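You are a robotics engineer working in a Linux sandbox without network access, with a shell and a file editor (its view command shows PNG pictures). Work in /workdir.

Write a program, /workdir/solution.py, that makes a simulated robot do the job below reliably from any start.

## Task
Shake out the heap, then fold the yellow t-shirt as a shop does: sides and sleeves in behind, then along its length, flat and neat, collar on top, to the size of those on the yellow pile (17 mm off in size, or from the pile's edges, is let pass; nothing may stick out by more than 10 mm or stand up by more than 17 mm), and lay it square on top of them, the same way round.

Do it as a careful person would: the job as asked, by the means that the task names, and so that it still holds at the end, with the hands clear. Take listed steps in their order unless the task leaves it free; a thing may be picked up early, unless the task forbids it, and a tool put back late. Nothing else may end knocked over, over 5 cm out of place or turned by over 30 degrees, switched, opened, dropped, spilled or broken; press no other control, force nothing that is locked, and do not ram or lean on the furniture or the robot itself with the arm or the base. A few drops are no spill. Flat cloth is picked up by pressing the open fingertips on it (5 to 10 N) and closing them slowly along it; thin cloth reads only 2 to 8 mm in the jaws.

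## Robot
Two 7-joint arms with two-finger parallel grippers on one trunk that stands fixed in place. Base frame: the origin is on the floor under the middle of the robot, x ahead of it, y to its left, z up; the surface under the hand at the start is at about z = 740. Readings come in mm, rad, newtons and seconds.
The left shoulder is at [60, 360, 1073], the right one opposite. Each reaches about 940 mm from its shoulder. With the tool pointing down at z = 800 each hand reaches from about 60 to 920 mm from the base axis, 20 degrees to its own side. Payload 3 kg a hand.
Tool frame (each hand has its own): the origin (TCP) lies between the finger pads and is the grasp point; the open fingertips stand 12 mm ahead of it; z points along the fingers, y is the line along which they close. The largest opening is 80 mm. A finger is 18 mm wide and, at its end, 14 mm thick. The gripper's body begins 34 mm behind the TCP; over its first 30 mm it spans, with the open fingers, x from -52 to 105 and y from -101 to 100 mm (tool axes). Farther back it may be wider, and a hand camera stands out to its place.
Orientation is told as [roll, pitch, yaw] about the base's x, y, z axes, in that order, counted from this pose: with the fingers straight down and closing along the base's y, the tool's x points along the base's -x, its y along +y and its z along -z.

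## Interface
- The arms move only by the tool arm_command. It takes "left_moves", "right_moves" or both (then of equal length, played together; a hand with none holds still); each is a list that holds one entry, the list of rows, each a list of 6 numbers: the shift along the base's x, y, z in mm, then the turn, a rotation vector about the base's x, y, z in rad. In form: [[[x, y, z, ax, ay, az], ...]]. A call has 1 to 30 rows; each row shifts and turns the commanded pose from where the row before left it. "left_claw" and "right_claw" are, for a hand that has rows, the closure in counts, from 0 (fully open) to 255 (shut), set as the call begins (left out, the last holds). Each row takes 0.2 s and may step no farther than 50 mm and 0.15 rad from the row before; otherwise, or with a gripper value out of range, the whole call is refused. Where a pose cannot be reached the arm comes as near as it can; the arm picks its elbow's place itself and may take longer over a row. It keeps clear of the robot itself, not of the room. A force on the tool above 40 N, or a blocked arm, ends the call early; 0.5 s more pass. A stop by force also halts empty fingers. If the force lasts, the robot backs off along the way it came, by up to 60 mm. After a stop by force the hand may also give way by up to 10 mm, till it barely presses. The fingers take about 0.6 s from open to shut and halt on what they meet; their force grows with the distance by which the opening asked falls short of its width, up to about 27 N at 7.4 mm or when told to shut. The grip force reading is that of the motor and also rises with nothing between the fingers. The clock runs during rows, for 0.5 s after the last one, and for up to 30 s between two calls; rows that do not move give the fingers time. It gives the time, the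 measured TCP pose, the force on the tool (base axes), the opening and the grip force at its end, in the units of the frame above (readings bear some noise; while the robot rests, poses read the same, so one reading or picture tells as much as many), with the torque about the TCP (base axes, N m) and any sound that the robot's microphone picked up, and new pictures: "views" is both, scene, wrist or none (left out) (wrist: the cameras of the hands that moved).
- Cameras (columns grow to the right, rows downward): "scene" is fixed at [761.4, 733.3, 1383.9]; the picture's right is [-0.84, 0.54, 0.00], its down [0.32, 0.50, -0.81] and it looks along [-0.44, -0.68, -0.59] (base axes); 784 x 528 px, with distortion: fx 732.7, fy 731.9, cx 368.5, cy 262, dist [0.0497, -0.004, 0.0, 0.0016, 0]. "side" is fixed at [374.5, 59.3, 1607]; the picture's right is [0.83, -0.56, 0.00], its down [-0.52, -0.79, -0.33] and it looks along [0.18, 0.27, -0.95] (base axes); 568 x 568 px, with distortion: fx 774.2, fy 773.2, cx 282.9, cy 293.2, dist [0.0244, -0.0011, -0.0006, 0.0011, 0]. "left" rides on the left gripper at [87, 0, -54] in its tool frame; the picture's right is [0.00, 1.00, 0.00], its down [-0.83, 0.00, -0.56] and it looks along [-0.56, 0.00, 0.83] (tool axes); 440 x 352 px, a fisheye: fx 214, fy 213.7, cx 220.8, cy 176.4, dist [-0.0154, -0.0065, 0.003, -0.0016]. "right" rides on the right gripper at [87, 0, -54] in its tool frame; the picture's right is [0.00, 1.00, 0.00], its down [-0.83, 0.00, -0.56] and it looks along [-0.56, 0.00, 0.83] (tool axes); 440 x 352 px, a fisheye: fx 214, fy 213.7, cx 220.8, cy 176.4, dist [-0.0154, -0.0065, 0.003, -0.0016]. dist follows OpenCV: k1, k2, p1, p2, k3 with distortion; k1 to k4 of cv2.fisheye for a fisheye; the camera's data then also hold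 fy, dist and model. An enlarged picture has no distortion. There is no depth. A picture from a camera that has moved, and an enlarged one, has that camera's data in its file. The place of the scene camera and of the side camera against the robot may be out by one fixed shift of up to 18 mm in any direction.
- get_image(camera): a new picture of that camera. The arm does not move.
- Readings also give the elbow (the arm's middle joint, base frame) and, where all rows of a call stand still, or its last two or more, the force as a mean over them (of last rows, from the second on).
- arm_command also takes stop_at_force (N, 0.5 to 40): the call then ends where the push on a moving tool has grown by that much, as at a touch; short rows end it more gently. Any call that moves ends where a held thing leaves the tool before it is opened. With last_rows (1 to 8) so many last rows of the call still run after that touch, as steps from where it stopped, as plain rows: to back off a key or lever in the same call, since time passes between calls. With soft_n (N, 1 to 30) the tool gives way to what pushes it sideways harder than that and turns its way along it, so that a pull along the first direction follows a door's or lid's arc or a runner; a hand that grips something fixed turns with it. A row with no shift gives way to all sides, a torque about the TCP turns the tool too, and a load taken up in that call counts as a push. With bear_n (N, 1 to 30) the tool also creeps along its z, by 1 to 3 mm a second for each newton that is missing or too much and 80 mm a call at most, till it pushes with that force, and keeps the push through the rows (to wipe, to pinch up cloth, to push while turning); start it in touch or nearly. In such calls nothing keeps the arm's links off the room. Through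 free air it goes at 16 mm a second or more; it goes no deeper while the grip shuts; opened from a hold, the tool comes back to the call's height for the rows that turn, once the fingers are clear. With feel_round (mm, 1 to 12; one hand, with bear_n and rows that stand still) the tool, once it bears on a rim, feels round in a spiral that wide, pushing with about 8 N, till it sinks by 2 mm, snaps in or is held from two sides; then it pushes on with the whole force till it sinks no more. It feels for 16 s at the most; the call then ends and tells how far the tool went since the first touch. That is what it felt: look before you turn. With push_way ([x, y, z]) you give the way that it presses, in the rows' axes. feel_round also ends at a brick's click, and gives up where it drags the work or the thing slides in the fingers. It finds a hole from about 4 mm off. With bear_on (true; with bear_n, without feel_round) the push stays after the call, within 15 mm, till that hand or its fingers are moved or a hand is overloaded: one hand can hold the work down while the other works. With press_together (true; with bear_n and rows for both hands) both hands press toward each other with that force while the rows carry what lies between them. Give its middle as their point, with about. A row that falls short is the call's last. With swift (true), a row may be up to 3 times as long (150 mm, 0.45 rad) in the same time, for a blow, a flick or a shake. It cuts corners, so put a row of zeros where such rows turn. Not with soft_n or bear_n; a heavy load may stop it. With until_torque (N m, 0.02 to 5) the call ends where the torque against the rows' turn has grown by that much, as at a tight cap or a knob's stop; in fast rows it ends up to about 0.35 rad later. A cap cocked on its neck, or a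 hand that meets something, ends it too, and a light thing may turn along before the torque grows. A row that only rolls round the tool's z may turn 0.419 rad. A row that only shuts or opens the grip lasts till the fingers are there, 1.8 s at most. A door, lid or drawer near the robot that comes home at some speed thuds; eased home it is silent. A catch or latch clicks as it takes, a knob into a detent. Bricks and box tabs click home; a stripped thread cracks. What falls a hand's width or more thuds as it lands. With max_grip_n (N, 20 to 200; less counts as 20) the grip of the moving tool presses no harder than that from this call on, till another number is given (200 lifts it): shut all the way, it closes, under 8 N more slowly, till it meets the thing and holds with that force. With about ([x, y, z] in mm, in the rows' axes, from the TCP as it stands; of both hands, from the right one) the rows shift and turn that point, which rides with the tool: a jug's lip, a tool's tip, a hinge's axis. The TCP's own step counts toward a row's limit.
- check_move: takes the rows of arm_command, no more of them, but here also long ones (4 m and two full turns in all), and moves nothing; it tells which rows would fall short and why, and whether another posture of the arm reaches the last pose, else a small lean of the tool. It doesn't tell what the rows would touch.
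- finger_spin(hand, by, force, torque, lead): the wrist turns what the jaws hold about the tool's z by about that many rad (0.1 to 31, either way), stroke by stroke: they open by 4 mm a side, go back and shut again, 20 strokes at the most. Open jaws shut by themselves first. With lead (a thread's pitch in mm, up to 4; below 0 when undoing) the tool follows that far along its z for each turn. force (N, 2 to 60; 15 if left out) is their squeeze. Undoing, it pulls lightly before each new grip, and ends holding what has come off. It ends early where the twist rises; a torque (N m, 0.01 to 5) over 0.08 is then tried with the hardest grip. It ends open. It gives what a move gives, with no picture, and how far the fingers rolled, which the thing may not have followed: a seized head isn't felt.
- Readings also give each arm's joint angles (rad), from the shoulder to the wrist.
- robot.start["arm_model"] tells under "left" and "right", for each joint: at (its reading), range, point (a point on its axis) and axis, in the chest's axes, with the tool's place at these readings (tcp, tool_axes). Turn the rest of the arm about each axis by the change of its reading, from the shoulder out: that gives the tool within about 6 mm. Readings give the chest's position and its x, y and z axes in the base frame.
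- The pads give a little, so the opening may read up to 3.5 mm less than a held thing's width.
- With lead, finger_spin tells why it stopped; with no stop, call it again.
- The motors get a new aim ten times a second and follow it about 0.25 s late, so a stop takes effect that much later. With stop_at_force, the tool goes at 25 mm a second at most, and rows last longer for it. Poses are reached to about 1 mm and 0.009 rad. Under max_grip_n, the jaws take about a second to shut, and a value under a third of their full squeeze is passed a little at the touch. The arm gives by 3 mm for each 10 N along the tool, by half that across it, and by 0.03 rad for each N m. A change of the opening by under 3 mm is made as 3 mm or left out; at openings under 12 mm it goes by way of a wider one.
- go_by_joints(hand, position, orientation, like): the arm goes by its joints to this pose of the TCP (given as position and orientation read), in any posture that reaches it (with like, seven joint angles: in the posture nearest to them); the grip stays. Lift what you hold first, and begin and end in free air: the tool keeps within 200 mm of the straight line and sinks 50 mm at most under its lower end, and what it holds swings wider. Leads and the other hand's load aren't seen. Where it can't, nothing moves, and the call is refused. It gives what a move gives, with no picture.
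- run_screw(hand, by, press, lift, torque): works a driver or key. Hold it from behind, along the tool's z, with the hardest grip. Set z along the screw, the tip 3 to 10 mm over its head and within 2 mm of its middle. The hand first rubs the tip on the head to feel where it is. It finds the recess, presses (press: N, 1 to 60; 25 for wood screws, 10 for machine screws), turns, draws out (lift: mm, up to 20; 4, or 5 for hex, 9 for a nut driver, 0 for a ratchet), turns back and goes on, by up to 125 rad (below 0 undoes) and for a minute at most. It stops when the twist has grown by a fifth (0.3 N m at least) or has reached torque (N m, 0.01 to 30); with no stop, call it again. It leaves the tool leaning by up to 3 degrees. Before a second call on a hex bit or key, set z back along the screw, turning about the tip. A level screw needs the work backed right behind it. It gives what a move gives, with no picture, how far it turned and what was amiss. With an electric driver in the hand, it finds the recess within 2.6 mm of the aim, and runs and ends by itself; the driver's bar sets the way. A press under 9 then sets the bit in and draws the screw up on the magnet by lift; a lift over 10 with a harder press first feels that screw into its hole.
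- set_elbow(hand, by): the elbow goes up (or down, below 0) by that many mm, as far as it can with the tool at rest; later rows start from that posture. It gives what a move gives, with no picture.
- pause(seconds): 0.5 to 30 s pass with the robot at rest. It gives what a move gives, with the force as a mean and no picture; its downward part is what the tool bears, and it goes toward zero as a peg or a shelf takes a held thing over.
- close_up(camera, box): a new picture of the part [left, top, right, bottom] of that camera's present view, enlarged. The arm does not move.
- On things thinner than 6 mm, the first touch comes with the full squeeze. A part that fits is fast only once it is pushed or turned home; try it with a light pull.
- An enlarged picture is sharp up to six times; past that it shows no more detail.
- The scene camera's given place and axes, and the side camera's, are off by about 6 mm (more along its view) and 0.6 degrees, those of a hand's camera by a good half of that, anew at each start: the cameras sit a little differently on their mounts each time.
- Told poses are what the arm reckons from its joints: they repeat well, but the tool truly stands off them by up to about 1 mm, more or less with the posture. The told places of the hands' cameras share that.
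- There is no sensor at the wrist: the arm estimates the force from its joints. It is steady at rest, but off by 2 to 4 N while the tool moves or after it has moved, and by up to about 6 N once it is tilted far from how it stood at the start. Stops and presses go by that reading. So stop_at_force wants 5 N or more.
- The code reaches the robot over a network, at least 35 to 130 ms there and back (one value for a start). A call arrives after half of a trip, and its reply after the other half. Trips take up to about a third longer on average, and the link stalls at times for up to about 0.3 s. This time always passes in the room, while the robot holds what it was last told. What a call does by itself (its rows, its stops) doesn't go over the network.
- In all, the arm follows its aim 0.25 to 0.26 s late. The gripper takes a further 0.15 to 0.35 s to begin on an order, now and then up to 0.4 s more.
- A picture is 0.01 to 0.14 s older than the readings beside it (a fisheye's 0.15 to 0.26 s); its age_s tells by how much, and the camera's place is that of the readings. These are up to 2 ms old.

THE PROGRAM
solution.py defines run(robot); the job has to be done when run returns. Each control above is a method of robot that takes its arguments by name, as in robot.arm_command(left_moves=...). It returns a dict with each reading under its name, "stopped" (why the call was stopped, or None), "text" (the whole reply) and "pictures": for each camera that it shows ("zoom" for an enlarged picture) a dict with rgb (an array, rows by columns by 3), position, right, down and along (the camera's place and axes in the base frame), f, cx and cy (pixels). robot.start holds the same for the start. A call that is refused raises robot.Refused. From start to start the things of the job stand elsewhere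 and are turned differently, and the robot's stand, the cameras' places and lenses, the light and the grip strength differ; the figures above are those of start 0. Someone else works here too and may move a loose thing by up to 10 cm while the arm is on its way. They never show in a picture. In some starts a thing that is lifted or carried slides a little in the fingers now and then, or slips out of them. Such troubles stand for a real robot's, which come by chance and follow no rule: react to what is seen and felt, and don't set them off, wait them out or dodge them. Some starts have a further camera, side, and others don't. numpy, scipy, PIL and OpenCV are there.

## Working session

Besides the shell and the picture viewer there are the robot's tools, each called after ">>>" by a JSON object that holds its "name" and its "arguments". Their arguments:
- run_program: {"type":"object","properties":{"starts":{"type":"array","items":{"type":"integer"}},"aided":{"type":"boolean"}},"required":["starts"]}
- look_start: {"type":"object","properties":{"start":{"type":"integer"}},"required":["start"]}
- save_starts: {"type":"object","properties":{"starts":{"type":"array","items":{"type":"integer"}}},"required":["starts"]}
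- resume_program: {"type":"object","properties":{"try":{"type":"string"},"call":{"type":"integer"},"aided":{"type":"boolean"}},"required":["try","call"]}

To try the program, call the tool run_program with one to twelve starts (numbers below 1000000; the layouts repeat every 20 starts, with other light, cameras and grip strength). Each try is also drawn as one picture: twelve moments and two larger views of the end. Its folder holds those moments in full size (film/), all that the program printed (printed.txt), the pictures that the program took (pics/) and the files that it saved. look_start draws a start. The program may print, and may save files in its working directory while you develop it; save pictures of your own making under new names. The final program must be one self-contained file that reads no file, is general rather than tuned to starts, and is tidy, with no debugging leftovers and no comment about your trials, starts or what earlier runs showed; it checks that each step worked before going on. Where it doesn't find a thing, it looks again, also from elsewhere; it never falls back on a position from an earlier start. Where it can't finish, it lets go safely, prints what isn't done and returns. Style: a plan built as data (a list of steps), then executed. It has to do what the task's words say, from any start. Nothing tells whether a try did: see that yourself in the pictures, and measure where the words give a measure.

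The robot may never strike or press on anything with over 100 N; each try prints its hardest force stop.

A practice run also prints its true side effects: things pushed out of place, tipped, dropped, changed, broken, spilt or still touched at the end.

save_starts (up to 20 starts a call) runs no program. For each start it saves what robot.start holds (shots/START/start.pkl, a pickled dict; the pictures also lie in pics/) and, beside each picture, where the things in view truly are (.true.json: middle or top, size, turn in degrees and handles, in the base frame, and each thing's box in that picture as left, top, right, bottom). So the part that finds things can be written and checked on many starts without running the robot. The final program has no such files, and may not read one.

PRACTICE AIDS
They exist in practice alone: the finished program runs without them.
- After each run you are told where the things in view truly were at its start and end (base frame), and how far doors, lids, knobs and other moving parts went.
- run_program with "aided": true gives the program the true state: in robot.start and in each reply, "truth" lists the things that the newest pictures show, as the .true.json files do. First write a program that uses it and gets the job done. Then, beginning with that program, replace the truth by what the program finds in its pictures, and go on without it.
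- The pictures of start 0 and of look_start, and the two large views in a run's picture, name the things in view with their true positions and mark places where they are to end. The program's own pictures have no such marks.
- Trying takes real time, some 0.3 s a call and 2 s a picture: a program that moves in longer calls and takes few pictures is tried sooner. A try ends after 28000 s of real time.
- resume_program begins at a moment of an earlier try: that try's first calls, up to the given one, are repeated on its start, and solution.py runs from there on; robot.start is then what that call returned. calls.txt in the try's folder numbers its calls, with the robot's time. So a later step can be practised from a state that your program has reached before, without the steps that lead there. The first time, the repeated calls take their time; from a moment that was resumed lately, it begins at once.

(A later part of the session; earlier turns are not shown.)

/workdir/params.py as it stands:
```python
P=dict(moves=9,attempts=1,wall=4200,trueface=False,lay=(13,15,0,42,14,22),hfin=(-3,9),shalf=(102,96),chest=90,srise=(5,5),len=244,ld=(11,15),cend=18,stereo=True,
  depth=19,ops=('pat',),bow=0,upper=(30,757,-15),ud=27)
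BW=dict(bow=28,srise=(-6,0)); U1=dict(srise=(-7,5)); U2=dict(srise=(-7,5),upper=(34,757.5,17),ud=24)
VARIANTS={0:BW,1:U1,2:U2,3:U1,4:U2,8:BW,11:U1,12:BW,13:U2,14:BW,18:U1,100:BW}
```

```bash
cd /workdir; ls; wc -l core.py logic.py harness.py params.py; cat core.py
```

```text
build.sh
core.py
dev.py
ends.py
exp.py
exp12.py
expt.py
fl.py
harness.py
hemtest.py
ids.py
kin.py
last2.py
lg.sh
lib0.py
logic.py
mkids.py
mkstates.py
mock.py
mont.py
old
params.py
params_023.py
pics
prof.py
runs
shots
sl.py
sn.py
snaps.py
solution.py
start0
states.pkl
stv.py
t1.py
t2.py
t3.py
tmp
wp.py
  458 core.py
  624 logic.py
   88 harness.py
    4 params.py
 1174 total
"""Shakes out a t-shirt, folds it as a shop does and lays it on the pile.

Lengths are in mm and angles in degrees. Cloth is taken by closing the fingertips along it, and
the left hand's camera looks down on the result after every move.
"""
import itertools

import cv2
import numpy as np
from scipy.ndimage import median_filter, uniform_filter1d
from scipy.optimize import least_squares
from scipy.spatial import cKDTree
from scipy.spatial.transform import Rotation

HANDS = ("left", "right")
SIDE = {"left": 1, "right": -1}
SHOULDER = {"left": np.array([60.0, 360.0, 1073.0]), "right": np.array([60.0, -360.0, 1073.0])}
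DOWN = np.diag([-1.0, 1.0, -1.0])
STILL = [0.0] * 6
TABLE = 740.0
TABLE_EDGE = 246.0
CLOTH = TABLE + 3
PILE_TOP = TABLE + 42
PILE_RIM = PILE_TOP - 8
PINCH_Z = TABLE + 14.3


class Trouble(Exception):
    """A step did not work."""


class Miss(Trouble):
    """A grip did not take; the step can be done again."""


def need(ok, why, kind=Trouble):
    if not ok:
        raise kind(why)


# ---------------------------------------------------------------- plane geometry

def unit(v):
    return np.asarray(v, float) / max(np.linalg.norm(v), 1e-9)


def apart(a, b):
    return np.linalg.norm(np.subtract(a, b), axis=-1)


def heading(degrees):
    return np.array([np.cos(np.radians(degrees)), np.sin(np.radians(degrees))])


def azimuth(v):
    v = np.asarray(v)
    return np.degrees(np.arctan2(v[..., 1], v[..., 0]))


def left_of(v):
    return np.array([-v[1], v[0]])


def off_segment(point, a, b):
    return apart(point, a + unit(b - a) * np.clip((point - a) @ unit(b - a), 0, apart(a, b)))


def wrap(degrees, about=0.0, period=360.0):
    return about + (degrees - about + period / 2) % period - period / 2


def at(xy, z):
    xy = np.asarray(xy, float)
    return np.concatenate([xy, np.full(xy.shape[:-1] + (1,), float(z))], -1)


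class Frame:
    """Place of a shape on the table: v runs along it, u to its right."""

    def __init__(self, origin, along):
        self.origin, self.v = np.asarray(origin, float), unit(along)
        self.u = -left_of(self.v)

    def world(self, uv):
        return self.origin + np.asarray(uv, float) @ [self.u, self.v]

    def local(self, xy):
        return (np.asarray(xy, float) - self.origin) @ np.array([self.u, self.v]).T


def mirrored(half):
    half = np.array(half, float)
    return np.vstack([half, half[::-1] * [-1, 1]])


def evenly(polygon, step):
    ring = np.vstack([polygon, polygon[:1]])
    run = np.r_[0, np.cumsum(apart(ring[1:], ring[:-1]))]
    s = np.arange(0, run[-1], step)
    return np.stack([np.interp(s, run, ring[:, k]) for k in range(2)], -1)


def area(outline):
    return cv2.contourArea(outline.astype(np.float32), True)


def middle(outline):
    m = cv2.moments(outline.astype(np.float32))
    return np.array([m["m10"], m["m01"]]) / m["m00"]


SHIRT = mirrored([[161, 0], [161, 258], [198, 250], [250, 322], [135, 395], [56, 430], [50, 442], [25, 433]])
BODY = np.array([p for p in evenly(SHIRT, 8.0) if p[1] < 235 or abs(p[0]) < 130])
FOLDED = mirrored([[30, -115], [78, -111], [86, -103], [91, 20], [91, 78], [84, 87], [58, 93], [48, 104], [25, 96]])


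# ---------------------------------------------------------------- arms

def radius(hand, xy):
    return apart(xy, SHOULDER[hand][:2])


def outward(hand, xy):
    return unit(np.asarray(xy) - SHOULDER[hand][:2])


def leaned(lean):
    """Rotation that leans fingers pointing down toward a level vector, by its length in degrees."""
    return Rotation.from_rotvec(np.radians([lean[1], -lean[0], 0.0])).as_matrix()


def wrist_reach(hand, p, fingers):
    out = at(outward(hand, p[:2]), 0.0)
    side = unit(out - fingers * (out @ fingers))
    return np.linalg.norm(p - 210 * fingers - 88 * side - SHOULDER[hand])


def pose(hand, xy, z, yaw, lean=(0.0, 0.0)):
    """Tool pose; the fingers lean as far as a distant or a cramped place calls for."""
    p, out = at(xy, z), outward(hand, xy)
    cramped = np.clip((280 - radius(hand, xy)) / 3.5, 0, 20) * np.clip((1000 - z) / 150, 0, 1)
    for extra in range(0, 42, 2):
        tilt = leaned(np.asarray(lean) + (extra - cramped) * out)
        if wrist_reach(hand, p, -tilt[:, 2]) < 709:
            break
    return p, tilt @ Rotation.from_euler("z", yaw, degrees=True).as_matrix() @ DOWN


def easy_yaw(hand, xy, line, turn=0.0):
    """The yaw with the jaws closing along line that leaves the wrist most room for a later turn."""
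    return wrap(azimuth(line) - 90, azimuth(outward(hand, xy)) - 45 * SIDE[hand] - turn / 2, 180)


def counts(opening):
    return int(round(255 * (1 - opening / 80)))


def difference(a, b):
    return np.r_[b[0] - a[0], Rotation.from_matrix(b[1] @ a[1].T).as_rotvec()]


def spaced(stations, step):
    """Evenly timed stations along a list of them, the first left out. A station is {hand: pose}."""
    legs = [{h: difference(a[h], b[h]) for h in b} for a, b in zip(stations, stations[1:])]
    cost = [max(max(np.linalg.norm(d[:3]) / step, np.linalg.norm(d[3:]) / 0.13, 1e-6) for d in leg.values())
            for leg in legs]
    clock = np.r_[0, np.cumsum(cost)]
    out = []
    for t in np.linspace(0, clock[-1], int(np.ceil(clock[-1])) + 1)[1:]:
        i = min(np.searchsorted(clock, t, side="right") - 1, len(cost) - 1)
        part = (t - clock[i]) / cost[i]
        out.append({h: (stations[i][h][0] + part * d[:3],
                        Rotation.from_rotvec(part * d[3:]).as_matrix() @ stations[i][h][1])
                    for h, d in legs[i].items()})
    return out


def chain(model, angles):
    """Tool place, tool axes and elbow place at these joint angles, in the chest's axes."""
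    turn, shift, joints = np.eye(3), np.zeros(3), []
    for axis, point, by in zip(model["axis"], np.array(model["point"]), np.subtract(angles, model["at"])):
        joints.append(turn @ point + shift)
        step = cv2.Rodrigues(unit(axis) * by)[0]
        turn, shift = turn @ step, shift + turn @ (point - step @ point)
    return turn @ model["tcp"] + shift, turn @ np.transpose(model["tool_axes"]), joints[3]


def posture(model, hand, goal, swing):
    """Joint angles for a tool pose with the elbow up and swung outward by about swing mm."""
    chest = at((0, 0), SHOULDER[hand][2])
    out = outward(hand, goal[0][:2])
    elbow = SHOULDER[hand] + at(SIDE[hand] * swing * left_of(out), 300.0)
    low, high = np.transpose(model["range"]) + [[0.08], [-0.08]]

    def errors(angles):
        p, axes, e = chain(model, angles)
        return np.r_[p + chest - goal[0], 150 * (axes - goal[1]).ravel(), 0.03 * (e + chest - elbow)]

    seeds = [[-np.radians(azimuth(out) + SIDE[hand] * aside), 0.4, -np.radians(SIDE[hand] * aside), 2.0, 0, 0.8,
              SIDE[hand] * roll] for aside in (5, 50) for roll in (-2.3, 0.7)]
    fits = (least_squares(errors, np.clip(s, low, high), bounds=(low, high), max_nfev=40) for s in seeds)
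    return min(fits, key=lambda r: r.cost).x


class Arms:
    """Moves the hands along poses and checks that they arrive."""

    def __init__(self, robot):
        self.robot = robot
        self.state = robot.start

    def now(self, hand):
        turn = Rotation.from_euler("xyz", self.state[hand + "_orientation"]).as_matrix()
        return np.array(self.state[hand + "_position"], float), turn @ DOWN

    def play(self, rows, opening=None, **options):
        """Runs each hand's rows; False if they were cut short."""
        if opening is not None:
            options.update({h + "_claw": counts(opening) for h in rows})
        for first in range(0, len(next(iter(rows.values()))), 30):
            moves = {h + "_moves": [[list(map(float, r)) for r in rs[first:first + 30]]] for h, rs in rows.items()}
            self.state = self.robot.arm_command(**moves, **options)
            if self.state["stopped"] or "out of reach" in self.state["text"]:
                return False
        return True

    def miss(self, station):
        gaps = [difference(self.now(h), p) for h, p in station.items()]
        return max(np.linalg.norm(d[:3]) + 100 * np.linalg.norm(d[3:]) for d in gaps)

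    def move(self, *legs, **options):
        """Each leg is (stations, mm per row). True if the hands got to the last station."""
        hands = list(legs[0][0][0])
        path = [{h: self.now(h) for h in hands}]
        for stations, step in legs:
            path += spaced([path[-1], *stations], step)
        for _ in range(4):
            rows = {h: [difference(a[h], b[h]) for a, b in zip(path, path[1:])] for h in hands}
            if self.play(rows, **options) or self.state["stopped"]:
                break
            k = min(int(np.argmin([self.miss(s) for s in path])) + 1, len(path) - 1)
            here = {h: self.now(h) for h in hands}
            path = [here, *spaced([here, path[k]], 40), *path[k + 1:]]
        return self.miss(path[-1]) < 30

    def travel(self, hand, goal, swing=0.0):
        """Takes an empty hand through free air to a pose, in a posture with room to work."""
        if self.miss({hand: goal}) < 5:
            return True
        turn = Rotation.from_matrix(goal[1] @ DOWN).as_euler("xyz")
        for elbow in (swing, -60.0):
            angles = posture(self.robot.start["arm_model"][hand], hand, goal, elbow)
            try:
                self.state = self.robot.go_by_joints(hand=hand, position=goal[0].tolist(),
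                                                     orientation=turn.tolist(), like=angles.tolist())
            except self.robot.Refused:
                continue
            return self.miss({hand: goal}) < 30
        return self.move(([{hand: goal}], 48))

    def grip(self, hands, opening):
        self.play({h: [STILL] for h in hands}, opening)

    def holds(self, hands):
        return all(0.5 < self.state[h + "_opening"] < 25 for h in hands)

    def rise(self, hands, z=900.0, **options):
        self.move(([{h: (at(self.now(h)[0][:2], max(z, self.now(h)[0][2])), self.now(h)[1]) for h in hands}], 45),
                  **options)

    def let_go(self):
        """Opens the hands, lower down if they still hold cloth, and takes them up."""
        for hand in HANDS:
            if self.state[hand + "_opening"] < 70:
                p, axes = self.now(hand)
                if self.holds([hand]) and p[2] > 870:
                    self.move(([{hand: (at(p[:2], 870), axes)}], 40))
                self.grip([hand], 50)
        self.rise(HANDS, 930)
        self.grip(HANDS, 80)


# ---------------------------------------------------------------- sight

CELL = 2.0
ORIGIN = np.array([TABLE_EDGE - 4, -200.0])
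GRID = np.stack(np.meshgrid(np.arange(ORIGIN[0], 980, CELL), np.arange(ORIGIN[1], 860, CELL), indexing="ij"), -1)


def project(camera, points):
    d = np.asarray(points, float) - camera["position"]
    x, y, z = d @ camera["right"], d @ camera["down"], d @ camera["along"]
    if camera.get("model") == "fisheye":
        r = np.hypot(x, y) + 1e-9
        angle = np.arctan2(r, z)
        scale = angle * np.polyval([*camera["dist"][::-1], 1.0], angle ** 2) / r
    else:
        scale = 1 / np.maximum(z, 1.0)
    return np.stack([x * scale * camera["f"] + camera["cx"],
                     y * scale * camera.get("fy", camera["f"]) + camera["cy"]], -1)


class View:
    """A wide picture and enlarged parts of it, read on level planes."""

    def __init__(self, picture, mount):
        self.axes = np.array([picture["right"], picture["down"], picture["along"]])
        self.eye = picture["position"] + mount @ self.axes
        self.pictures = []
        self.add(picture)

    def add(self, picture):
        self.pictures.append(dict(picture, position=self.eye))

    def colours(self, xy, z):
        out = np.zeros(xy.shape[:-1] + (3,), np.float32)
        for picture in self.pictures:
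            uv = project(picture, at(xy, z)).astype(np.float32)
            size = np.array(picture["rgb"].shape[1::-1])
            inside = np.all((uv >= 1) & (uv <= size - 2), -1)
            out[inside] = cv2.remap(np.asarray(picture["rgb"], np.float32), uv, None, cv2.INTER_LINEAR)[inside]
        return out

    def yellow(self, z):
        r, g, b = np.moveaxis(cv2.GaussianBlur(self.colours(GRID, z), (0, 0), 0.7) + 4, -1, 0)
        return (((r - b) > 0.3 * (r + b)) & (r > 0.98 * g)).astype(np.uint8)

    def shade(self, xy, z=CLOTH):
        return np.log(self.colours(xy, z)[..., :2].sum(-1) + 8)


def filled(polygon):
    mask = np.zeros(GRID.shape[:2], np.uint8)
    return cv2.fillPoly(mask, [np.round((polygon - ORIGIN) / CELL)[:, ::-1].astype(np.int32)], 1)


def outlines(mask, least=4000):
    """The large patches of a mask as smooth counter-clockwise outlines, a point every 2 mm."""
    fine = cv2.resize(cv2.GaussianBlur(mask.astype(np.float32), (0, 0), 0.8), None, fx=2, fy=2) > 0.45
    found = []
    for c in cv2.findContours(fine.astype(np.uint8), cv2.RETR_EXTERNAL, cv2.CHAIN_APPROX_NONE)[0]:
        ring = (c[:, 0, ::-1] - 0.5) * CELL / 2 + ORIGIN
        if abs(area(ring)) > least:
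            ring = ring if area(ring) > 0 else ring[::-1]
            found.append(evenly(np.mean([np.roll(ring, k, 0) for k in range(-2, 3)], 0), 2.0))
    return found


def refit(frame, points, outline):
    """The frame moved a little, so that these of its points lie on the outline, and their gaps."""
    tree, centre = cKDTree(outline), points.mean(0)
    start = frame.world(centre)

    def moved(x):
        turned = Frame(start + x[:2] - 100, heading(azimuth(frame.v) + x[2] - 100))
        return Frame(turned.world(-centre), turned.v)

    fit = least_squares(lambda x: tree.query(moved(x).world(points))[0], [100.0] * 3, loss="cauchy", f_scale=4.0,
                        diff_step=4e-3, max_nfev=30)
    return moved(fit.x), fit.fun


def fit_shape(points, outline):
    """The frame in which the points of a shape lie best on an outline, and their gaps."""
    inside = filled(outline)
    depth = cv2.distanceTransform(inside, cv2.DIST_L2, 3)
    gap = np.minimum(depth + cv2.distanceTransform(1 - inside, cv2.DIST_L2, 3), 8)
    places = np.argwhere(depth[::4, ::4] >= min(35, depth[::4, ::4].max())) * 4
    centre, tries = (points.min(0) + points.max(0)) / 2, []
    for angle in range(0, 360, 6):
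        ring = np.round(Frame((0, 0), heading(angle)).world(points[::2] - centre) / CELL).astype(int)
        cells = np.clip(places[:, None] + ring, 0, np.array(gap.shape) - 1)
        cost = gap[cells[..., 0], cells[..., 1]].mean(1)
        placed = Frame(ORIGIN + CELL * places[np.argmin(cost)], heading(angle))
        tries.append((cost.min(), Frame(placed.world(-centre), placed.v)))
    fits = [refit(frame, points, outline) for _, frame in sorted(tries, key=lambda t: t[0])[:6]]
    return min(fits, key=lambda fit: np.log1p((fit[1] / 4) ** 2).sum())


def flank(frame, outline, side, v):
    """How far the outline reaches to one side of the frame's axis at v."""
    local = frame.local(outline)
    near = np.abs(local[:, 1] - v) < 4
    return (side * local[near, 0]).max() if near.any() else 0.0


def end(frame, outline, way, u):
    """The v at which the outline ends, one way along the frame, at u."""
    local = frame.local(outline)
    near = np.abs(local[:, 0] - u) < max(4, np.abs(local[:, 0] - u).min() + 1)
    return way * (way * local[near, 1]).max()


def extreme(outline, way):
    return outline[np.argmax(outline @ way)]


def pointing(outline, tip):
    """The way in which a tip of the outline points."""
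    i = int(np.argmin(apart(outline, tip)))
    way = unit(outline[(i + 20) % len(outline)] - outline[i - 20])
    return -left_of(way)


def corners(outline):
    turn = wrap(azimuth(np.roll(outline, -18, 0) - outline) - azimuth(outline - np.roll(outline, 18, 0)))
    peak = np.max([np.roll(turn, k) for k in range(-12, 13)], 0)
    return np.flatnonzero((turn == peak) & (turn > 45))


def stitched(view, outline):
    """Where a dark line of stitches runs along the outline."""
    along = np.roll(outline, -5, 0) - np.roll(outline, 5, 0)
    inward = along[:, ::-1] * [-1, 1] / np.maximum(apart(along, 0), 1)[:, None]
    shade = view.shade(outline + np.arange(3, 36)[:, None, None] * inward)
    dips = uniform_filter1d(np.minimum(shade[10:], shade[:-10]) - shade[5:-5], 9, axis=1, mode="wrap")
    return median_filter(dips.max(0), 15, mode="wrap") > 0.045


def find_hem(view, outline):
    """Frame at the middle of a hem that lies flat, v into the shirt, or None."""
    sewn, count, found = stitched(view, outline), len(outline), [(0.58, None)]
    for i, j in itertools.permutations(corners(outline), 2):
        edge, width = (i + np.arange((j - i) % count)) % count, apart(outline[i], outline[j])
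        frame = Frame((outline[i] + outline[j]) / 2, left_of(outline[j] - outline[i]))
        local = frame.local(outline)
        if 235 < width < 350 and len(edge) < 0.68 * width and np.abs(local[edge, 1]).max() < 28:
            sides = local[np.array([i - 40, i - 75, j + 40, j + 75]) % count]
            skew = np.abs(np.abs(sides[:, 0]) - width / 2) / np.maximum(sides[:, 1], 1)
            print("hem?", frame.origin, int(azimuth(frame.v)), int(width), skew, round(sewn[edge].mean(), 2))
            if local[:, 1].max() > 270:
                found.append((sewn[edge].mean() - 0.35 * skew.max(), frame))
    return max(found, key=lambda f: f[0])[1]


def neckline(view, collar, z):
    """How clearly the deep neckline of the shirt's front shows; the frame is at the back of the neck."""
    u, best = np.linspace(-32, 32, 33), 0.0
    for aside, bend in itertools.product(range(-21, 22, 3), (62, 75, 92)):
        arcs = [np.stack([u + aside, v + u ** 2 / bend], -1) for v in np.arange(-75, -31, 0.5)]
        shade = view.shade(collar.world(arcs), z)
        best = max(best, np.median((shade[16:] + shade[:-16]) / 2 - shade[8:-8], axis=1).max())
    return best


def top_edge(view, frame, side, places, z):
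    """How far the uppermost layer reaches to one side at these v: where the shade first drops."""
    u = np.arange(58.0, 130.0, 0.5)
    shade = np.mean([view.shade(frame.world(np.stack(np.meshgrid(side * u, places + dv), -1)), z)
                     for dv in range(-4, 5)], 0)
    drop = uniform_filter1d(shade[:, :-8] - shade[:, 8:], 3, axis=1)
    peaks = (drop[:, :-1] > 0.13) & (drop[:, :-1] >= drop[:, 1:])
    return median_filter(np.where(peaks.any(1), u[4 + peaks.argmax(1)], u[-1]), 3)


def clearance(pile, points):
    """Distance of points from the pile."""
    return np.linalg.norm(np.maximum(np.abs(pile.local(points)) - [100, 120], 0), axis=-1)
```

```bash
cd /workdir; cat logic.py
```

```text
# ---------------------------------------------------------------- the job

class Job:
    """What is known so far."""

    def __init__(self, robot):
        self.robot, self.arms = robot, Arms(robot)
        self.pile = None            # middle of the pile's top shirt, v toward its collar
        self.place = None           # where the shirt is to lie for folding
        self.shirt = None           # middle of the shirt's hem, v toward its collar
        self.view = self.outline = None
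        self.mount = np.zeros(3)    # how far the camera sits from its told place, in its own axes
        self.misses = 0             # pinches in a row that closed on nothing

    def look(self, centre, z=1170.0, turned=False):
        """Takes a picture from straight above a place."""
        out, way = outward("left", centre), -1 if turned else 1
        for back in range(0, 300, 20):
            eye = pose("left", centre + (85 * way - back) * out, z, azimuth(out) - 180 * turned, -20 * way * out)
            if turned or eye[1][:2, 2] @ out < -np.sin(np.radians(19 - back / 8)):
                break
        if min(self.arms.now(h)[0][2] for h in HANDS) < 875 or min(self.arms.state[h + "_opening"] for h in HANDS) < 70:
            self.arms.rise(HANDS, 880, opening=80)
        self.arms.travel("right", pose("right", (330, -170), 1000, 30))
        need(self.arms.travel("left", eye), "the camera could not be brought over the table")
        self.view = View(self.robot.get_image(camera="left")["pictures"]["left"], self.mount)

    def enlarge(self, points, z):
        wide = self.view.pictures[0]
        uv, size = project(wide, at(points, z)), np.array(wide["rgb"].shape[1::-1])
        side = min(np.ptp(uv, axis=0).max() + 16, size.min() - 2)
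        centre = np.clip((uv.min(0) + uv.max(0)) / 2, side / 2, size - side / 2)
        box = [int(x) for x in (*(centre - side / 2), *(centre + side / 2))]
        self.view.add(self.robot.close_up(camera="left", box=box)["pictures"]["zoom"])

    def beside_pile(self, z):
        """Outlines of the yellow cloth that is not the pile."""
        box = self.pile.world([[u, v] for u in (-112, 112) for v in (-132, 132)])
        eye = self.view.eye
        top = eye[:2] + (box - eye[:2]) * (eye[2] - z) / (eye[2] - PILE_TOP - 25)
        hidden = cv2.convexHull(np.vstack([box, top]).astype(np.float32))[:, 0]
        return outlines(self.view.yellow(z) * (1 - filled(hidden)), 7000)

    def see_shirt(self, centre=(520, 400), z=1170.0, plane=CLOTH):
        """Finds the shirt's outline on the table; False if it is not there."""
        for spot in (centre, (450, 250)):
            self.look(np.array(spot, float), z)
            if self.beside_pile(plane):
                self.enlarge(max(self.beside_pile(plane), key=area), plane)
                self.outline = max(self.beside_pile(plane), key=area)
                return True
        return False

    def free_y(self):
        """The y beyond which the table is clear of the pile."""
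        return max(self.pile.world([[u, v] for u in (-100, 100) for v in (-120, 120)])[:, 1].max(), 110)


def piles_in_view(job):
    fits = [fit_shape(evenly(FOLDED, 6.0), o) for o in outlines(job.view.yellow(PILE_RIM), 20000)]
    return sorted(((np.mean(gaps < 6), frame) for frame, gaps in fits), key=lambda f: -f[0])


def measure_pile(job, guess, turned=False):
    job.look(guess, 1080, turned)
    job.enlarge([guess + 190 * heading(a) for a in range(0, 360, 45)], PILE_RIM)
    for share, frame in piles_in_view(job):
        print("pile?", frame.origin, round(azimuth(frame.v), 1), round(share, 2))
        if share > 0.72 and apart(frame.origin, guess) < 140:
            job.pile = frame
            return True
    return False


def find_pile(job):
    for spot in ((600, 130), (650, -30), (520, 400)):
        job.look(np.array(spot, float))
        if any(measure_pile(job, frame.origin) for _, frame in piles_in_view(job)):
            return set_camera(job)
    raise Trouble("the pile was not found")


def set_camera(job):
    """Seen with the hand turned half round, the pile is off by as much the other way."""
    first, axes = job.pile, job.view.axes
    if measure_pile(job, first.origin, turned=True) and apart(job.pile.origin, first.origin) < 25:
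        shift = (job.pile.origin - first.origin) / 2
        job.mount = axes @ at(shift, 0)
        job.pile = Frame(first.origin + shift, first.v + job.pile.v)
        print("mount", job.mount)


def room(place, pile):
    """Margins by which a shirt in this place is clear and every grip on it is within reach."""
    edge = place.world(evenly(SHIRT, 25.0))
    hem, sleeve, start, finish = place.world([[-147, 14], [-235, 305], [-64, 10], [-64, 415]])
    camera = place.world([[-180, -15], [-180, 40]])
    return np.array([clearance(pile, edge).min() - 5, 1.5 * clearance(pile, camera).min() + 5,
                     edge[:, 0].min() - TABLE_EDGE, 790 - radius("right", hem), 860 - radius("right", start),
                     862 - radius("right", finish), radius("left", sleeve) - 255,
                     785 - radius("left", place.world([147, 14]))])


def choose_place(pile):
    def shortfall(x):
        return np.r_[np.maximum(30 - room(Frame(x[:2], -heading(x[2])), pile), 0), 0.2 * (x[2] + 31)]

    x = least_squares(shortfall, [700.0, 310.0, -28.0], diff_step=1e-3).x
    return Frame(x[:2], -heading(x[2]))


# ---------------------------------------------------------------- pinching

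def reachable(job, left, right):
    return (270 < radius("left", left) < 850 and radius("right", right) < 850 and radius("left", right) > 200
            and off_segment(right, SHOULDER["left"][:2], left) > 60
            and apart(left, right) > 220 and -15 < wrap(azimuth(left - right), 90) < 170
            and min(left[0], right[0]) > TABLE_EDGE and clearance(job.pile, [left, right]).min() > 10)


def closing_line(hand, xy, line):
    """Where the fingers have to lean, they close across the lean, so that both tips bear."""
    upright = pose(hand, xy, PINCH_Z, 0)[1][2, 2] < -0.9995
    return line if upright else left_of(outward(hand, xy))


def pinch(job, grips, opening, z=PINCH_Z, creep=None):
    """Takes cloth with each hand; grips is {hand: (place, yaw, lean)}.

    While they close, the hands move on by creep, {hand: shift}, so that the inner finger stands still.
    """
    arms, hands = job.arms, list(grips)

    def level(above):
        station = {}
        for hand, (xy, yaw, lean) in grips.items():
            upright = -pose(hand, xy, z, yaw, lean)[1][2, 2]
            lift = 12 * (upright - 1) + 7 * np.sqrt(max(1 - upright ** 2, 0))
            station[hand] = pose(hand, xy, z + lift - 0.6 * min(job.misses, 2) + above, yaw, lean)
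        return station

    for hand, (p, axes) in level(135).items():
        aside = unit(p - level(135)[hands[hands.index(hand) - 1]][0]) * 40
        swing = {"left": 170, "right": 60}[hand] if len(hands) > 1 else -60 * (radius(hand, p[:2]) < 335)
        need(arms.travel(hand, (p + aside, axes), swing), "a hand could not get over the cloth", Miss)
    arms.move(([level(50), level(14)], 40), ([level(0)], 8), opening=opening)
    need(arms.miss(level(0)) < 12, "a hand could not get to the cloth", Miss)
    if creep is None:
        arms.grip(hands, 0)
    else:
        arms.play({h: [[*creep[h] / 2, 0, 0, 0, 0]] * 2 + [STILL] * 2 for h in hands}, 0)
    job.misses = 0 if arms.holds(hands) else job.misses + 1
    need(arms.holds(hands), "the fingers closed on nothing", Miss)


class Pair:
    """Both hands holding cloth, moved as the ends of a bar."""

    def __init__(self, job, left, right, lines, final, opening=52, z=PINCH_Z, vee=0.0, creep=None, tilt=0.0):
        self.arms = job.arms
        self.centre, self.width = (left + right) / 2, apart(left, right)
        self.angle = wrap(azimuth(left - right), 90)
        self.yaw, grips = {}, {}
        for hand, xy, line in zip(HANDS, (left, right), lines):
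            if vee:
                self.yaw[hand] = self.angle - 90 - 90 * SIDE[hand]
            else:
                self.yaw[hand] = easy_yaw(hand, xy, closing_line(hand, xy, line), final - self.angle)
            grips[hand] = xy, self.yaw[hand], -SIDE[hand] * vee * heading(self.angle) + tilt * line
        self.vee = vee
        pinch(job, grips, opening, z, creep and dict(zip(HANDS, creep)))
        if creep:
            left, right = left + creep[0], right + creep[1]
            self.centre, self.width = (left + right) / 2, apart(left, right)

    def station(self, centre, z, angle=None, lean=(0.0, 0.0)):
        angle = self.angle if angle is None else angle
        return {h: pose(h, centre + s * self.width / 2 * heading(angle), z, self.yaw[h] + angle - self.angle,
                        np.asarray(lean) - s * self.vee * heading(angle)) for h, s in SIDE.items()}

    def go(self, *legs):
        need(self.arms.move(*legs), "the hands were stopped on their way")
        need(self.arms.holds(HANDS), "the cloth slipped out of a hand")

    def hoist(self, centre, z, angle):
        way = [self.station(self.centre + (centre - self.centre) * f, 830 + (z - 830) * min(1, 1.25 * f),
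                            self.angle + (angle - self.angle) * f) for f in np.linspace(0, 1, 7)]
        self.go((way, 48))

    def stretch(self, widest, angle):
        rows = int((widest - self.width) / 10)
        if rows > 0:
            self.arms.play({h: [[*(5 * s * heading(angle)), 0, 0, 0, 0]] * rows for h, s in SIDE.items()},
                           stop_at_force=6)
            taut = bool(self.arms.state["stopped"])
            self.width = apart(self.arms.now("left")[0], self.arms.now("right")[0]) - 15 * taut

    def shake(self, way):
        swing = np.r_[70 * way, -40, 0, 0, 0]
        self.arms.play({h: [swing, -swing] * 2 for h in HANDS}, swift=True)

    def lay(self, finish, way, length, angle, z):
        """Lowers the hanging cloth while the hands move along way, so that it trails behind them."""
        path = [(-length - 70, length + 40), (10 - length, length - 30), (10 - 0.7 * length, 0.6 * length),
                (-90, 65), (0, z - TABLE)]
        stations = [self.station(finish + along * way, TABLE + height, angle) for along, height in path]
        self.go((stations[:1], 48), (stations[1:], 40))

    def release(self, opening=46):
        self.arms.play({h: [STILL, STILL, [0, 0, 30, 0, 0, 0], [0, 0, 45, 0, 0, 0], [0, 0, 48, 0, 0, 0]]
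                        for h in HANDS}, opening)

    def ends(self):
        return [self.arms.now(h)[0][:2] for h in HANDS]


def tip_grip(job, tip):
    way = pointing(job.outline, tip)
    return tip - (16 + 13 * min(job.misses, 3)) * way, left_of(way)


def take_tips(job, left, right, final):
    places, lines = zip(*(tip_grip(job, tip) for tip in (left, right)))
    return Pair(job, *places, lines, final)


def tips_reachable(job, left, right):
    return reachable(job, *(tip_grip(job, tip)[0] for tip in (left, right)))


# ---------------------------------------------------------------- shaking out

def draw_out(job, xy, line, z=PINCH_Z):
    """Shakes the shirt with one hand and draws it out on the table."""
    arms = job.arms
    yaw = easy_yaw("left", xy, closing_line("left", xy, line))
    pinch(job, {"left": (xy, yaw, (0, 0))}, 52, z)
    first, last = np.array([470, job.free_y() + 60]), np.array([520, job.free_y() + 480])

    def way(*points):
        return [{"left": pose("left", p, height, yaw)} for p, height in points]

    need(arms.move((way((xy, z + 145), (first + [10, 70], 1290)), 48)), "the shirt could not be lifted")
    arms.play({"left": [[0, 0, -100, 0, 0, 0], [0, 0, 100, 0, 0, 0]] * 2}, swift=True)
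    need(arms.holds(["left"]), "the shirt slipped out of the hand")
    path = [(first + (last - first) * f, height) for f, height in ((0, 1190), (0.25, 1030), (0.65, 850), (1, 765))]
    need(arms.move((way(*path), 48)), "the shirt could not be laid down")
    arms.grip(["left"], 60)
    return [last]


def hang(job, tip):
    return draw_out(job, *tip_grip(job, tip))


def take_off(job):
    return draw_out(job, job.pile.world([0, 65]), job.pile.u, PILE_TOP + 19 - job.misses)


def spread(job, left, right):
    """Shakes the shirt by two tips and lays it with these tips away from the robot."""
    pair = take_tips(job, left, right, 90)
    widest = min(pair.width + 70, 480)
    centre = np.array([400, job.free_y() + 35 + widest / 2])
    pair.hoist(centre, 1190, 90)
    pair.stretch(widest, 90)
    pair.shake(heading(0))
    pair.lay(np.array([635, job.free_y() + 35 + pair.width / 2]), heading(0), 320, 90, 775)
    pair.release()
    return pair.ends()


def trail_hem(job, left, right):
    """Shakes the shirt by its sleeves and lays it with the hem away from the robot."""
    place = job.place
    angle = wrap(azimuth(place.u), 90)
    pair = take_tips(job, left, right, angle)
    pair.hoist(place.world([0, 150]), 1130, angle)
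    pair.stretch(min(pair.width + 90, 470), angle)
    pair.shake(place.v)
    pair.lay(place.world([0, 325]), place.v, 305, angle, 765)
    pair.release()
    return pair.ends()


def hem_grips(job, hem):
    ends = [extreme(job.outline[np.abs(hem.local(job.outline)[:, 1]) < 60], s * hem.u - hem.v) for s in (1, -1)]
    along = unit(ends[0] - ends[1])
    du, dv = np.array(P["lay"][:2]) + 5 * min(job.misses, 2)
    return [p - du * s * along + dv * left_of(along) for p, s in zip(ends, (1, -1))]


def lay_flat(job, left, right):
    """Shakes the shirt by the corners of its hem and lays it in its place."""
    place = job.place
    angle = wrap(azimuth(place.u), 90)
    along = unit(left - right)
    du, dv, slant, w, creep, more = P["lay"]
    lines = [-s * np.cos(np.radians(slant)) * along + np.sin(np.radians(slant)) * left_of(along) for s in (1, -1)]
    pair = Pair(job, left, right, lines, angle, w, creep=[line * creep for line in lines] if creep else None)
    pair.width += more
    pair.hoist(place.world([0, 370]), 1215, angle)
    pair.stretch(278, angle)
    pair.shake(place.v)
    pair.lay(place.world([0, 15]), -place.v, 425, angle, 757)
    pair.release(50)
    return pair.ends()


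def lies_flat(job):
    """Frame of the shirt if it lies spread out whole, else None."""
    if area(job.outline) < 0.78 * area(SHIRT):
        return None
    frame, gaps = fit_shape(BODY, job.outline)
    print("flat?", frame.origin, round(azimuth(frame.v)), round(np.mean(gaps < 10), 2), round(np.mean(gaps < 18), 2))
    return frame if np.mean(gaps < 18) > 0.85 else None


def collar_of(frame, outline):
    return Frame(frame.world([0, end(frame, outline, 1, 0)]), frame.v)


def face_up(job, shirt):
    collar = collar_of(shirt, job.outline)
    job.enlarge(collar.world([[-80, -103], [80, -103], [-80, 17], [80, 17]]), CLOTH)
    return neckline(job.view, collar, CLOTH) > 0.075


def sleeves(job, frame, high=0.35):
    """The outermost tips of the sleeves, the one at the frame's right first."""
    upper = job.outline[frame.local(job.outline)[:, 1] > 190]
    return [extreme(upper, s * frame.u + high * frame.v) for s in (1, -1)] if len(upper) else []


def in_reach(job, points):
    """Which of these points the left hand can take alone."""
    points = np.reshape(points, (-1, 2))
    return points[(clearance(job.pile, points) > 20) & (points[:, 0] > TABLE_EDGE)
                  & (np.abs(radius("left", points) - 555) < 295)]


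def farthest(job, point):
    free = in_reach(job, job.outline)
    need(len(free), "the shirt is out of reach")
    return free[np.argmax(apart(free, point))]


def by_tips(job, move, tips):
    """The move with two tips, in whichever order the hands can take them."""
    for left, right in sorted((tips, tips[::-1]), key=lambda t: t[1][1]) if len(tips) == 2 else ():
        if tips_reachable(job, left, right):
            yield move, left, right


def good_moves(job, shirt, done, ends):
    """Moves that open the shirt further, with their grips, the best first.

    done lists the moves since the shirt last hung from one hand, and ends where the last one let go.
    """
    outline, last = job.outline, done[-1] if done else None
    hem = find_hem(job.view, outline) if last not in (hang, lay_flat) else None
    frames = [shirt or job.place] if last is lay_flat else [frame for frame in (shirt, hem) if frame]
    if len(done) < 8 and done[-3:] != [lay_flat, trail_hem, lay_flat]:
        grips = hem and hem_grips(job, hem)
        if hem and reachable(job, *grips):
            yield lay_flat, *grips
        for frame, high in itertools.product(frames, (0.35, -0.1)):
            yield from by_tips(job, trail_hem, sleeves(job, frame, high))
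        if hem and reachable(job, *grips[::-1]):
            yield lay_flat, *grips[::-1]

    tips = [tip for frame in frames for tip in sleeves(job, frame)]
    tips.sort(key=lambda p: -apart(p, middle(outline)))
    if last is hang:
        first = farthest(job, farthest(job, ends[0]))
        tips = [farthest(job, first)]
        if apart(first, tips[0]) > 300:
            yield from by_tips(job, spread, [first, tips[0]])
    elif last and not tips:
        way = unit(ends[0] - ends[1])
        held = [extreme(outline[apart(outline, p) < apart(outline, p).min() + 55], s * way)
                for p, s in zip(ends, (1, -1))]
        tips = [*outline[corners(outline)], *(extreme(outline, s * left_of(way)) for s in (1, -1))]
        tips.sort(key=lambda p: -abs((p - held[0]) @ left_of(way)) - 0.25 * max(apart(held, p)))
        if area(outline) > 0.5 * area(SHIRT) and len(done) < 5:
            for kept in sorted(held, key=lambda p: -apart(p, tips[0])):
                yield from by_tips(job, trail_hem if apart(kept, tips[0]) > 400 else spread, [kept, tips[0]])
    yield hang, [*in_reach(job, tips), farthest(job, middle(outline))][0]


def next_move(job, done, ends):
    """The next move with its grips; None once the shirt lies face down in its place."""
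    found = job.see_shirt()
    if job.view.yellow(PILE_RIM)[filled(job.pile.world(0.85 * FOLDED)) > 0].mean() < 0.8:
        find_pile(job)
        found = job.see_shirt()
    job.place = choose_place(job.pile)
    if not found:
        return (take_off,)
    shirt = lies_flat(job)
    if shirt is not None and done[-1:] == [lay_flat]:
        if face_up(job, shirt):
            side = shirt.world([-flank(shirt, job.outline, -1, 275), 275]), extreme(job.outline, -shirt.u - shirt.v)
            return (spread, *side) if tips_reachable(job, *side) else (hang, sleeves(job, shirt)[0])
        if room(shirt, job.pile).min() > -15:
            job.shirt = shirt
            return None
    return next(good_moves(job, shirt, done, ends))


def shake_out(job):
    done, ends = [], None
    for _ in range(P["moves"]):
        choice = next_move(job, done, ends)
        if choice is None:
            return
        move, *grips = choice
        print("MOVE", move.__name__, *grips)
        try:
            ends = move(job, *grips)
            done = [] if move is take_off else [hang] if move is hang else done + [move]
        except Trouble as trouble:
            print("Trying again:", trouble)
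            job.arms.let_go()
            done = done if 0 < job.misses < 3 else []
    raise Trouble("the shirt did not come to lie flat")


# ---------------------------------------------------------------- folding

def profile(job, side, places):
    return np.array([flank(job.shirt, job.outline, side, v) for v in places])


def follow(job, still):
    """Looks at the shirt again and moves its frame with these points of its outline."""
    shirt = job.shirt
    need(job.see_shirt(shirt.world([0, 220]), 1130), "the shirt is not in sight")
    job.shirt, gaps = refit(shirt, still, job.outline)
    print("prof", *[np.round(profile(job, s, (15, 40, 80, 120, 160, 200, 240, 280, 320, 360, 390))).astype(int)
                    for s in (1, -1)], "moved", shirt.local(job.shirt.world([[0, 0], [0, 430]])).ravel(), round(np.mean(gaps < 8), 2))
    need(np.mean(gaps < 8) > 0.5, "the shirt is in disorder")


def fold_in(job, side, start, finish, high, upper=False, bow=0.0):
    """Carries a point of the shirt's side over onto its back, along an arch; u counts toward that side.

    With upper, the fingers stay above the bottom layer and take only the cloth that lies on it.
    """
    print("fold", side, np.round(start), np.round(finish), upper)
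    arms, shirt = job.arms, job.shirt
    still = shirt.local(job.outline)[::3]
    still = still[(side * still[:, 0] < 55) | (still[:, 1] > 410) & (start[1] < 200)]
    start, finish = shirt.world(np.array([start, finish]) * [side, 1])
    way = unit(finish - start)
    yaw = easy_yaw("left", start, way)
    opening, low, creep = P["upper"] if upper else (42, PINCH_Z, 21)
    pinch(job, {"left": (start, yaw, (0, 0))}, opening, low, {"left": creep * way})
    start = start + creep * way
    arch = [{"left": pose("left", start + (finish - start) * (1 - np.cos(np.pi * f)) / 2
                          + bow * np.sin(np.pi * f) * shirt.v,
                          low + (high - low) * f + 0.425 * apart(start, finish) * np.sin(np.pi * f),
                          yaw, -20 * f * way)} for f in np.linspace(0.1, 1, 10)]
    need(arms.move((arch, 30)) and arms.holds(["left"]), "the cloth slipped out of the hand", Miss)
    arms.play({"left": [STILL, [*(way * 12), 10, 0, 0, 0], [*(way * 5), 45, 0, 0, 0]]}, 30)
    follow(job, still)


def fold_sleeve(job, side):
    local = job.shirt.local(job.outline)
    local = local[(local[:, 1] > 200) & (local[:, 1] < 380)]
    v = np.clip(local[np.argmax(side * local[:, 0]), 1] - 10, 295, 320)
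    edge, half = flank(job.shirt, job.outline, side, v) - 8, P["shalf"][side < 0]
    if side < 0:
        half += np.clip(0.7 * (P["chest"] - profile(job, 1, (260, 310, 360)).mean()), -8, 8)
    fold_in(job, side, (edge, v), (2 * half - edge, v + P['srise'][side < 0]), 768 if side > 0 else 774, bow=P["bow"])
    need(flank(job.shirt, job.outline, side, v) < 130, "the sleeve fell back", Miss)


def fold_side(job, side):
    """Folds the side in at the hem, where it may have come part of the way with the sleeve."""
    v = end(job.shirt, job.outline, -1, side * min(120, profile(job, side, (40, 70)).max() - 15)) + 38
    edge, high = flank(job.shirt, job.outline, side, v), 764 if side > 0 else 769
    if edge > 124:
        fold_in(job, side, (edge - 10, v), (P["hfin"][side < 0], v - 15), high)
    else:
        fold_in(job, side, (edge - P["ud"], v), (P["hfin"][side < 0] + 5, v + 3), high, upper=True)
    need(flank(job.shirt, job.outline, side, v) < 104, "the side fell back", Miss)
    need(profile(job, side, np.arange(30, 390, 20)).max() < 115, "a side is not folded in")


def fold_length(job):
    shirt, outline, places = job.shirt, job.outline, np.arange(150, 390, 20)
    axis = np.polyfit(places, (profile(job, 1, places) - profile(job, -1, places)) / 2, 1)
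    strip = Frame(shirt.world([axis[1], 0]), shirt.v + axis[0] * shirt.u)
    crease = strip.local(outline)[:, 1].max() - P["len"]
    aside = np.mean([s * flank(strip, outline, s, v) for s in (1, -1) for v in (35, 55, 75)])
    starts = [end(strip, outline, -1, aside + u) + d for u, d in zip((46, -46), P["ld"])]
    left, right = strip.world([[aside + 54, starts[0]], [aside - 54, starts[1]]])
    first, last = strip.world([[aside, np.mean(starts) + 22], [0, 2 * crease - np.mean(starts)]])
    pair = Pair(job, left, right, [strip.v] * 2, 0, 44, 757, 14, [22 * strip.v] * 2, 4)
    arch = []
    for f in np.linspace(0.1, 1, 10):
        pair.vee = 14 + 6 * f
        arch.append(pair.station(first + (last - first) * (1 - np.cos(np.pi * f)) / 2,
                                 757 + 23 * f + 140 * np.sin(np.pi * f)))
    pair.go((arch, 30))
    job.arms.grip(HANDS, 36)
    off = [pair.station(last + 10 * strip.v, 792), pair.station(last + 10 * strip.v, 840)]
    pair.width += 110
    job.arms.move(([*off, pair.station(last - 30 * strip.v, 890)], 30))
    need(job.see_shirt(strip.world([0, crease + 110]), 1080, TABLE + 12), "the shirt is not in sight")
    local = strip.local(job.outline)
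    print("packet in strip frame", local.min(0), local.max(0), "crease", round(crease), "aside", round(aside))
    job.shirt = Frame(middle(job.outline), strip.v)
    width, length = np.ptp(job.shirt.local(job.outline), axis=0)
    print("packet", round(width), round(length), *[profile(job, s, np.arange(-90, 90, 25)).round() for s in (1, -1)])
    need(165 < width < 220 and 195 < length < 255, "the folded shirt is not of the pile's size")


def stack(job):
    """Takes the folded shirt by its fold, lets it hang and lays it on the pile from the collar on."""
    packet, places = job.shirt, np.arange(-80, 70, 10)
    shift = np.median(profile(job, 1, places) - profile(job, -1, places)) / 2
    left, right = [packet.world([shift + u, end(packet, job.outline, -1, shift + u) + 10]) for u in (64, -64)]
    need(measure_pile(job, job.pile.origin), "the pile is not where it was")
    pile = job.pile
    angle = wrap(azimuth(pile.v) + 90, 90)
    pair = Pair(job, left, right, [packet.v] * 2, angle, 50, 759.5, 8)
    finish = pile.world([-2, -114 + P["cend"]])
    up, over = pair.centre + 150 * packet.v, finish + 228 * pile.v
    lift = [pair.station(pair.centre + along * packet.v, height) for along, height in ((20, 810), (110, 920))]
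    lift += [pair.station(up + (over - up) * f, PILE_TOP + 250, pair.angle + (angle - pair.angle) * f)
             for f in np.linspace(0, 1, 5)]
    pair.go((lift, 30))
    pair.go(([pair.station(finish + along * pile.v, PILE_TOP + height, angle, lean * pile.v)
              for along, height, lean in ((205, 210, 5), (115, 125, 12), (40, 53, 20), (0, 30, 25))], 25))
    job.arms.play({h: [STILL, [*(-15 * pile.v), 10, 0, 0, 0], [*(-10 * pile.v), 45, 0, 0, 0]] for h in HANDS}, 40)
    job.arms.play({h: [[*(-20 * s * pile.u), 30, 0, 0, 0]] * 3 for h, s in SIDE.items()})


def pat(job):
    """Presses the air out of the shirt with the open fingertips."""
    arms, pile = job.arms, job.pile
    yaw = easy_yaw("right", pile.origin, pile.u)
    places = pile.world([(44, -82), (-44, -82), (-44, -38), (44, -38), (44, 2), (-44, 2), (-44, 42), (44, 42),
                         (0, 25), (0, -15)])
    need(arms.travel("left", pose("left", (450, 450), 1050, 0))
         and arms.travel("right", pose("right", places[0], PILE_TOP + 135, yaw)), "a hand could not get over the pile")
    for xy in places:
        above, down = ({"right": pose("right", xy, PILE_TOP + height, yaw)} for height in (66, P["depth"]))
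        arms.move(([above], 45), ([down], 16), opening=36)
        arms.move(([above], 45))


FLANKS = np.arange(-90.0, 61.0, 5.0)


def survey(job):
    """How far the shirt on the pile reaches to either side along its flanks: in all, and its uppermost layer."""
    pile, z = job.pile, PILE_TOP + 10
    job.look(pile.origin, 1080)
    job.enlarge([pile.origin + 190 * heading(a) for a in range(0, 360, 45)], PILE_TOP)
    found = outlines(job.view.yellow(z))
    need(found, "the pile is not in sight")
    job.outline = min(found, key=lambda o: apart(middle(o), pile.origin))
    seen = np.array([[flank(pile, job.outline, s, v) for v in FLANKS] for s in (1, -1)])
    return seen, np.minimum([top_edge(job.view, pile, s, FLANKS, z) for s in (1, -1)], seen)


def inspect(job):
    pile, (seen, top) = job.pile, survey(job)
    local = pile.local(job.outline)
    outer = np.array([local.max(0), -local.min(0)]) - 1.5 - [[94.5, 108.5], [94.5, 120.5]]
    inner = np.median(top, axis=1) - 1.5 - 94.5
    off = np.abs(np.r_[outer.ravel(), outer.sum(0), inner]).max()
    out = max((outer[:, 0] - inner).max(), ((seen - top + 3) * (seen > 93)).max())
    neck = neckline(job.view, collar_of(pile, job.outline), PILE_TOP + 25)
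    axis = np.polyfit(FLANKS, (top[0] - top[1]) / 2, 1)
    print("final off %.1f out %.1f neck %.3f slope %.1f mid %.1f" % (off, out, neck, 200 * axis[0], axis[1]), outer.ravel(), inner)
    need(neck > 0.055, "the collar is not on top")
    need(out < 10, "something sticks out")
    need(off < 17, "it is not square on the pile")


PLAN = [
    ("find the pile", find_pile, ()),
    ("shake the shirt out and lay it face down", shake_out, ()),
    ("fold the first sleeve in", fold_sleeve, (1,)),
    ("fold the first side in", fold_side, (1,)),
    ("fold the second sleeve in", fold_sleeve, (-1,)),
    ("fold the second side in", fold_side, (-1,)),
    ("fold the shirt along its length", fold_length, ()),
    ("lay it on the pile, collar on top", stack, ()),
    ("pat it flat", pat, ()),
    ("check that it lies square", inspect, ()),
]


def perform(job, words, step, arguments):
    """Does one step of the plan, again after a missed grip; False if the shirt has to be shaken out anew."""
    for missed in range(3):
        try:
            if missed:
                follow(job, job.shirt.local(job.outline)[::3])
            step(job, *arguments)
            return True
        except Trouble as trouble:
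            print(f"Could not {words}: {trouble}.")
            job.arms.let_go()
            if not isinstance(trouble, Miss):
                break
    return False


def run(robot):
    job, left = Job(robot), PLAN
    for _ in range(P["attempts"]):
        left = list(itertools.dropwhile(lambda step: perform(job, *step), PLAN[job.pile is not None:]))
        if not left:
            return
    print("Not done:", "; ".join(words for words, _, _ in left))
```

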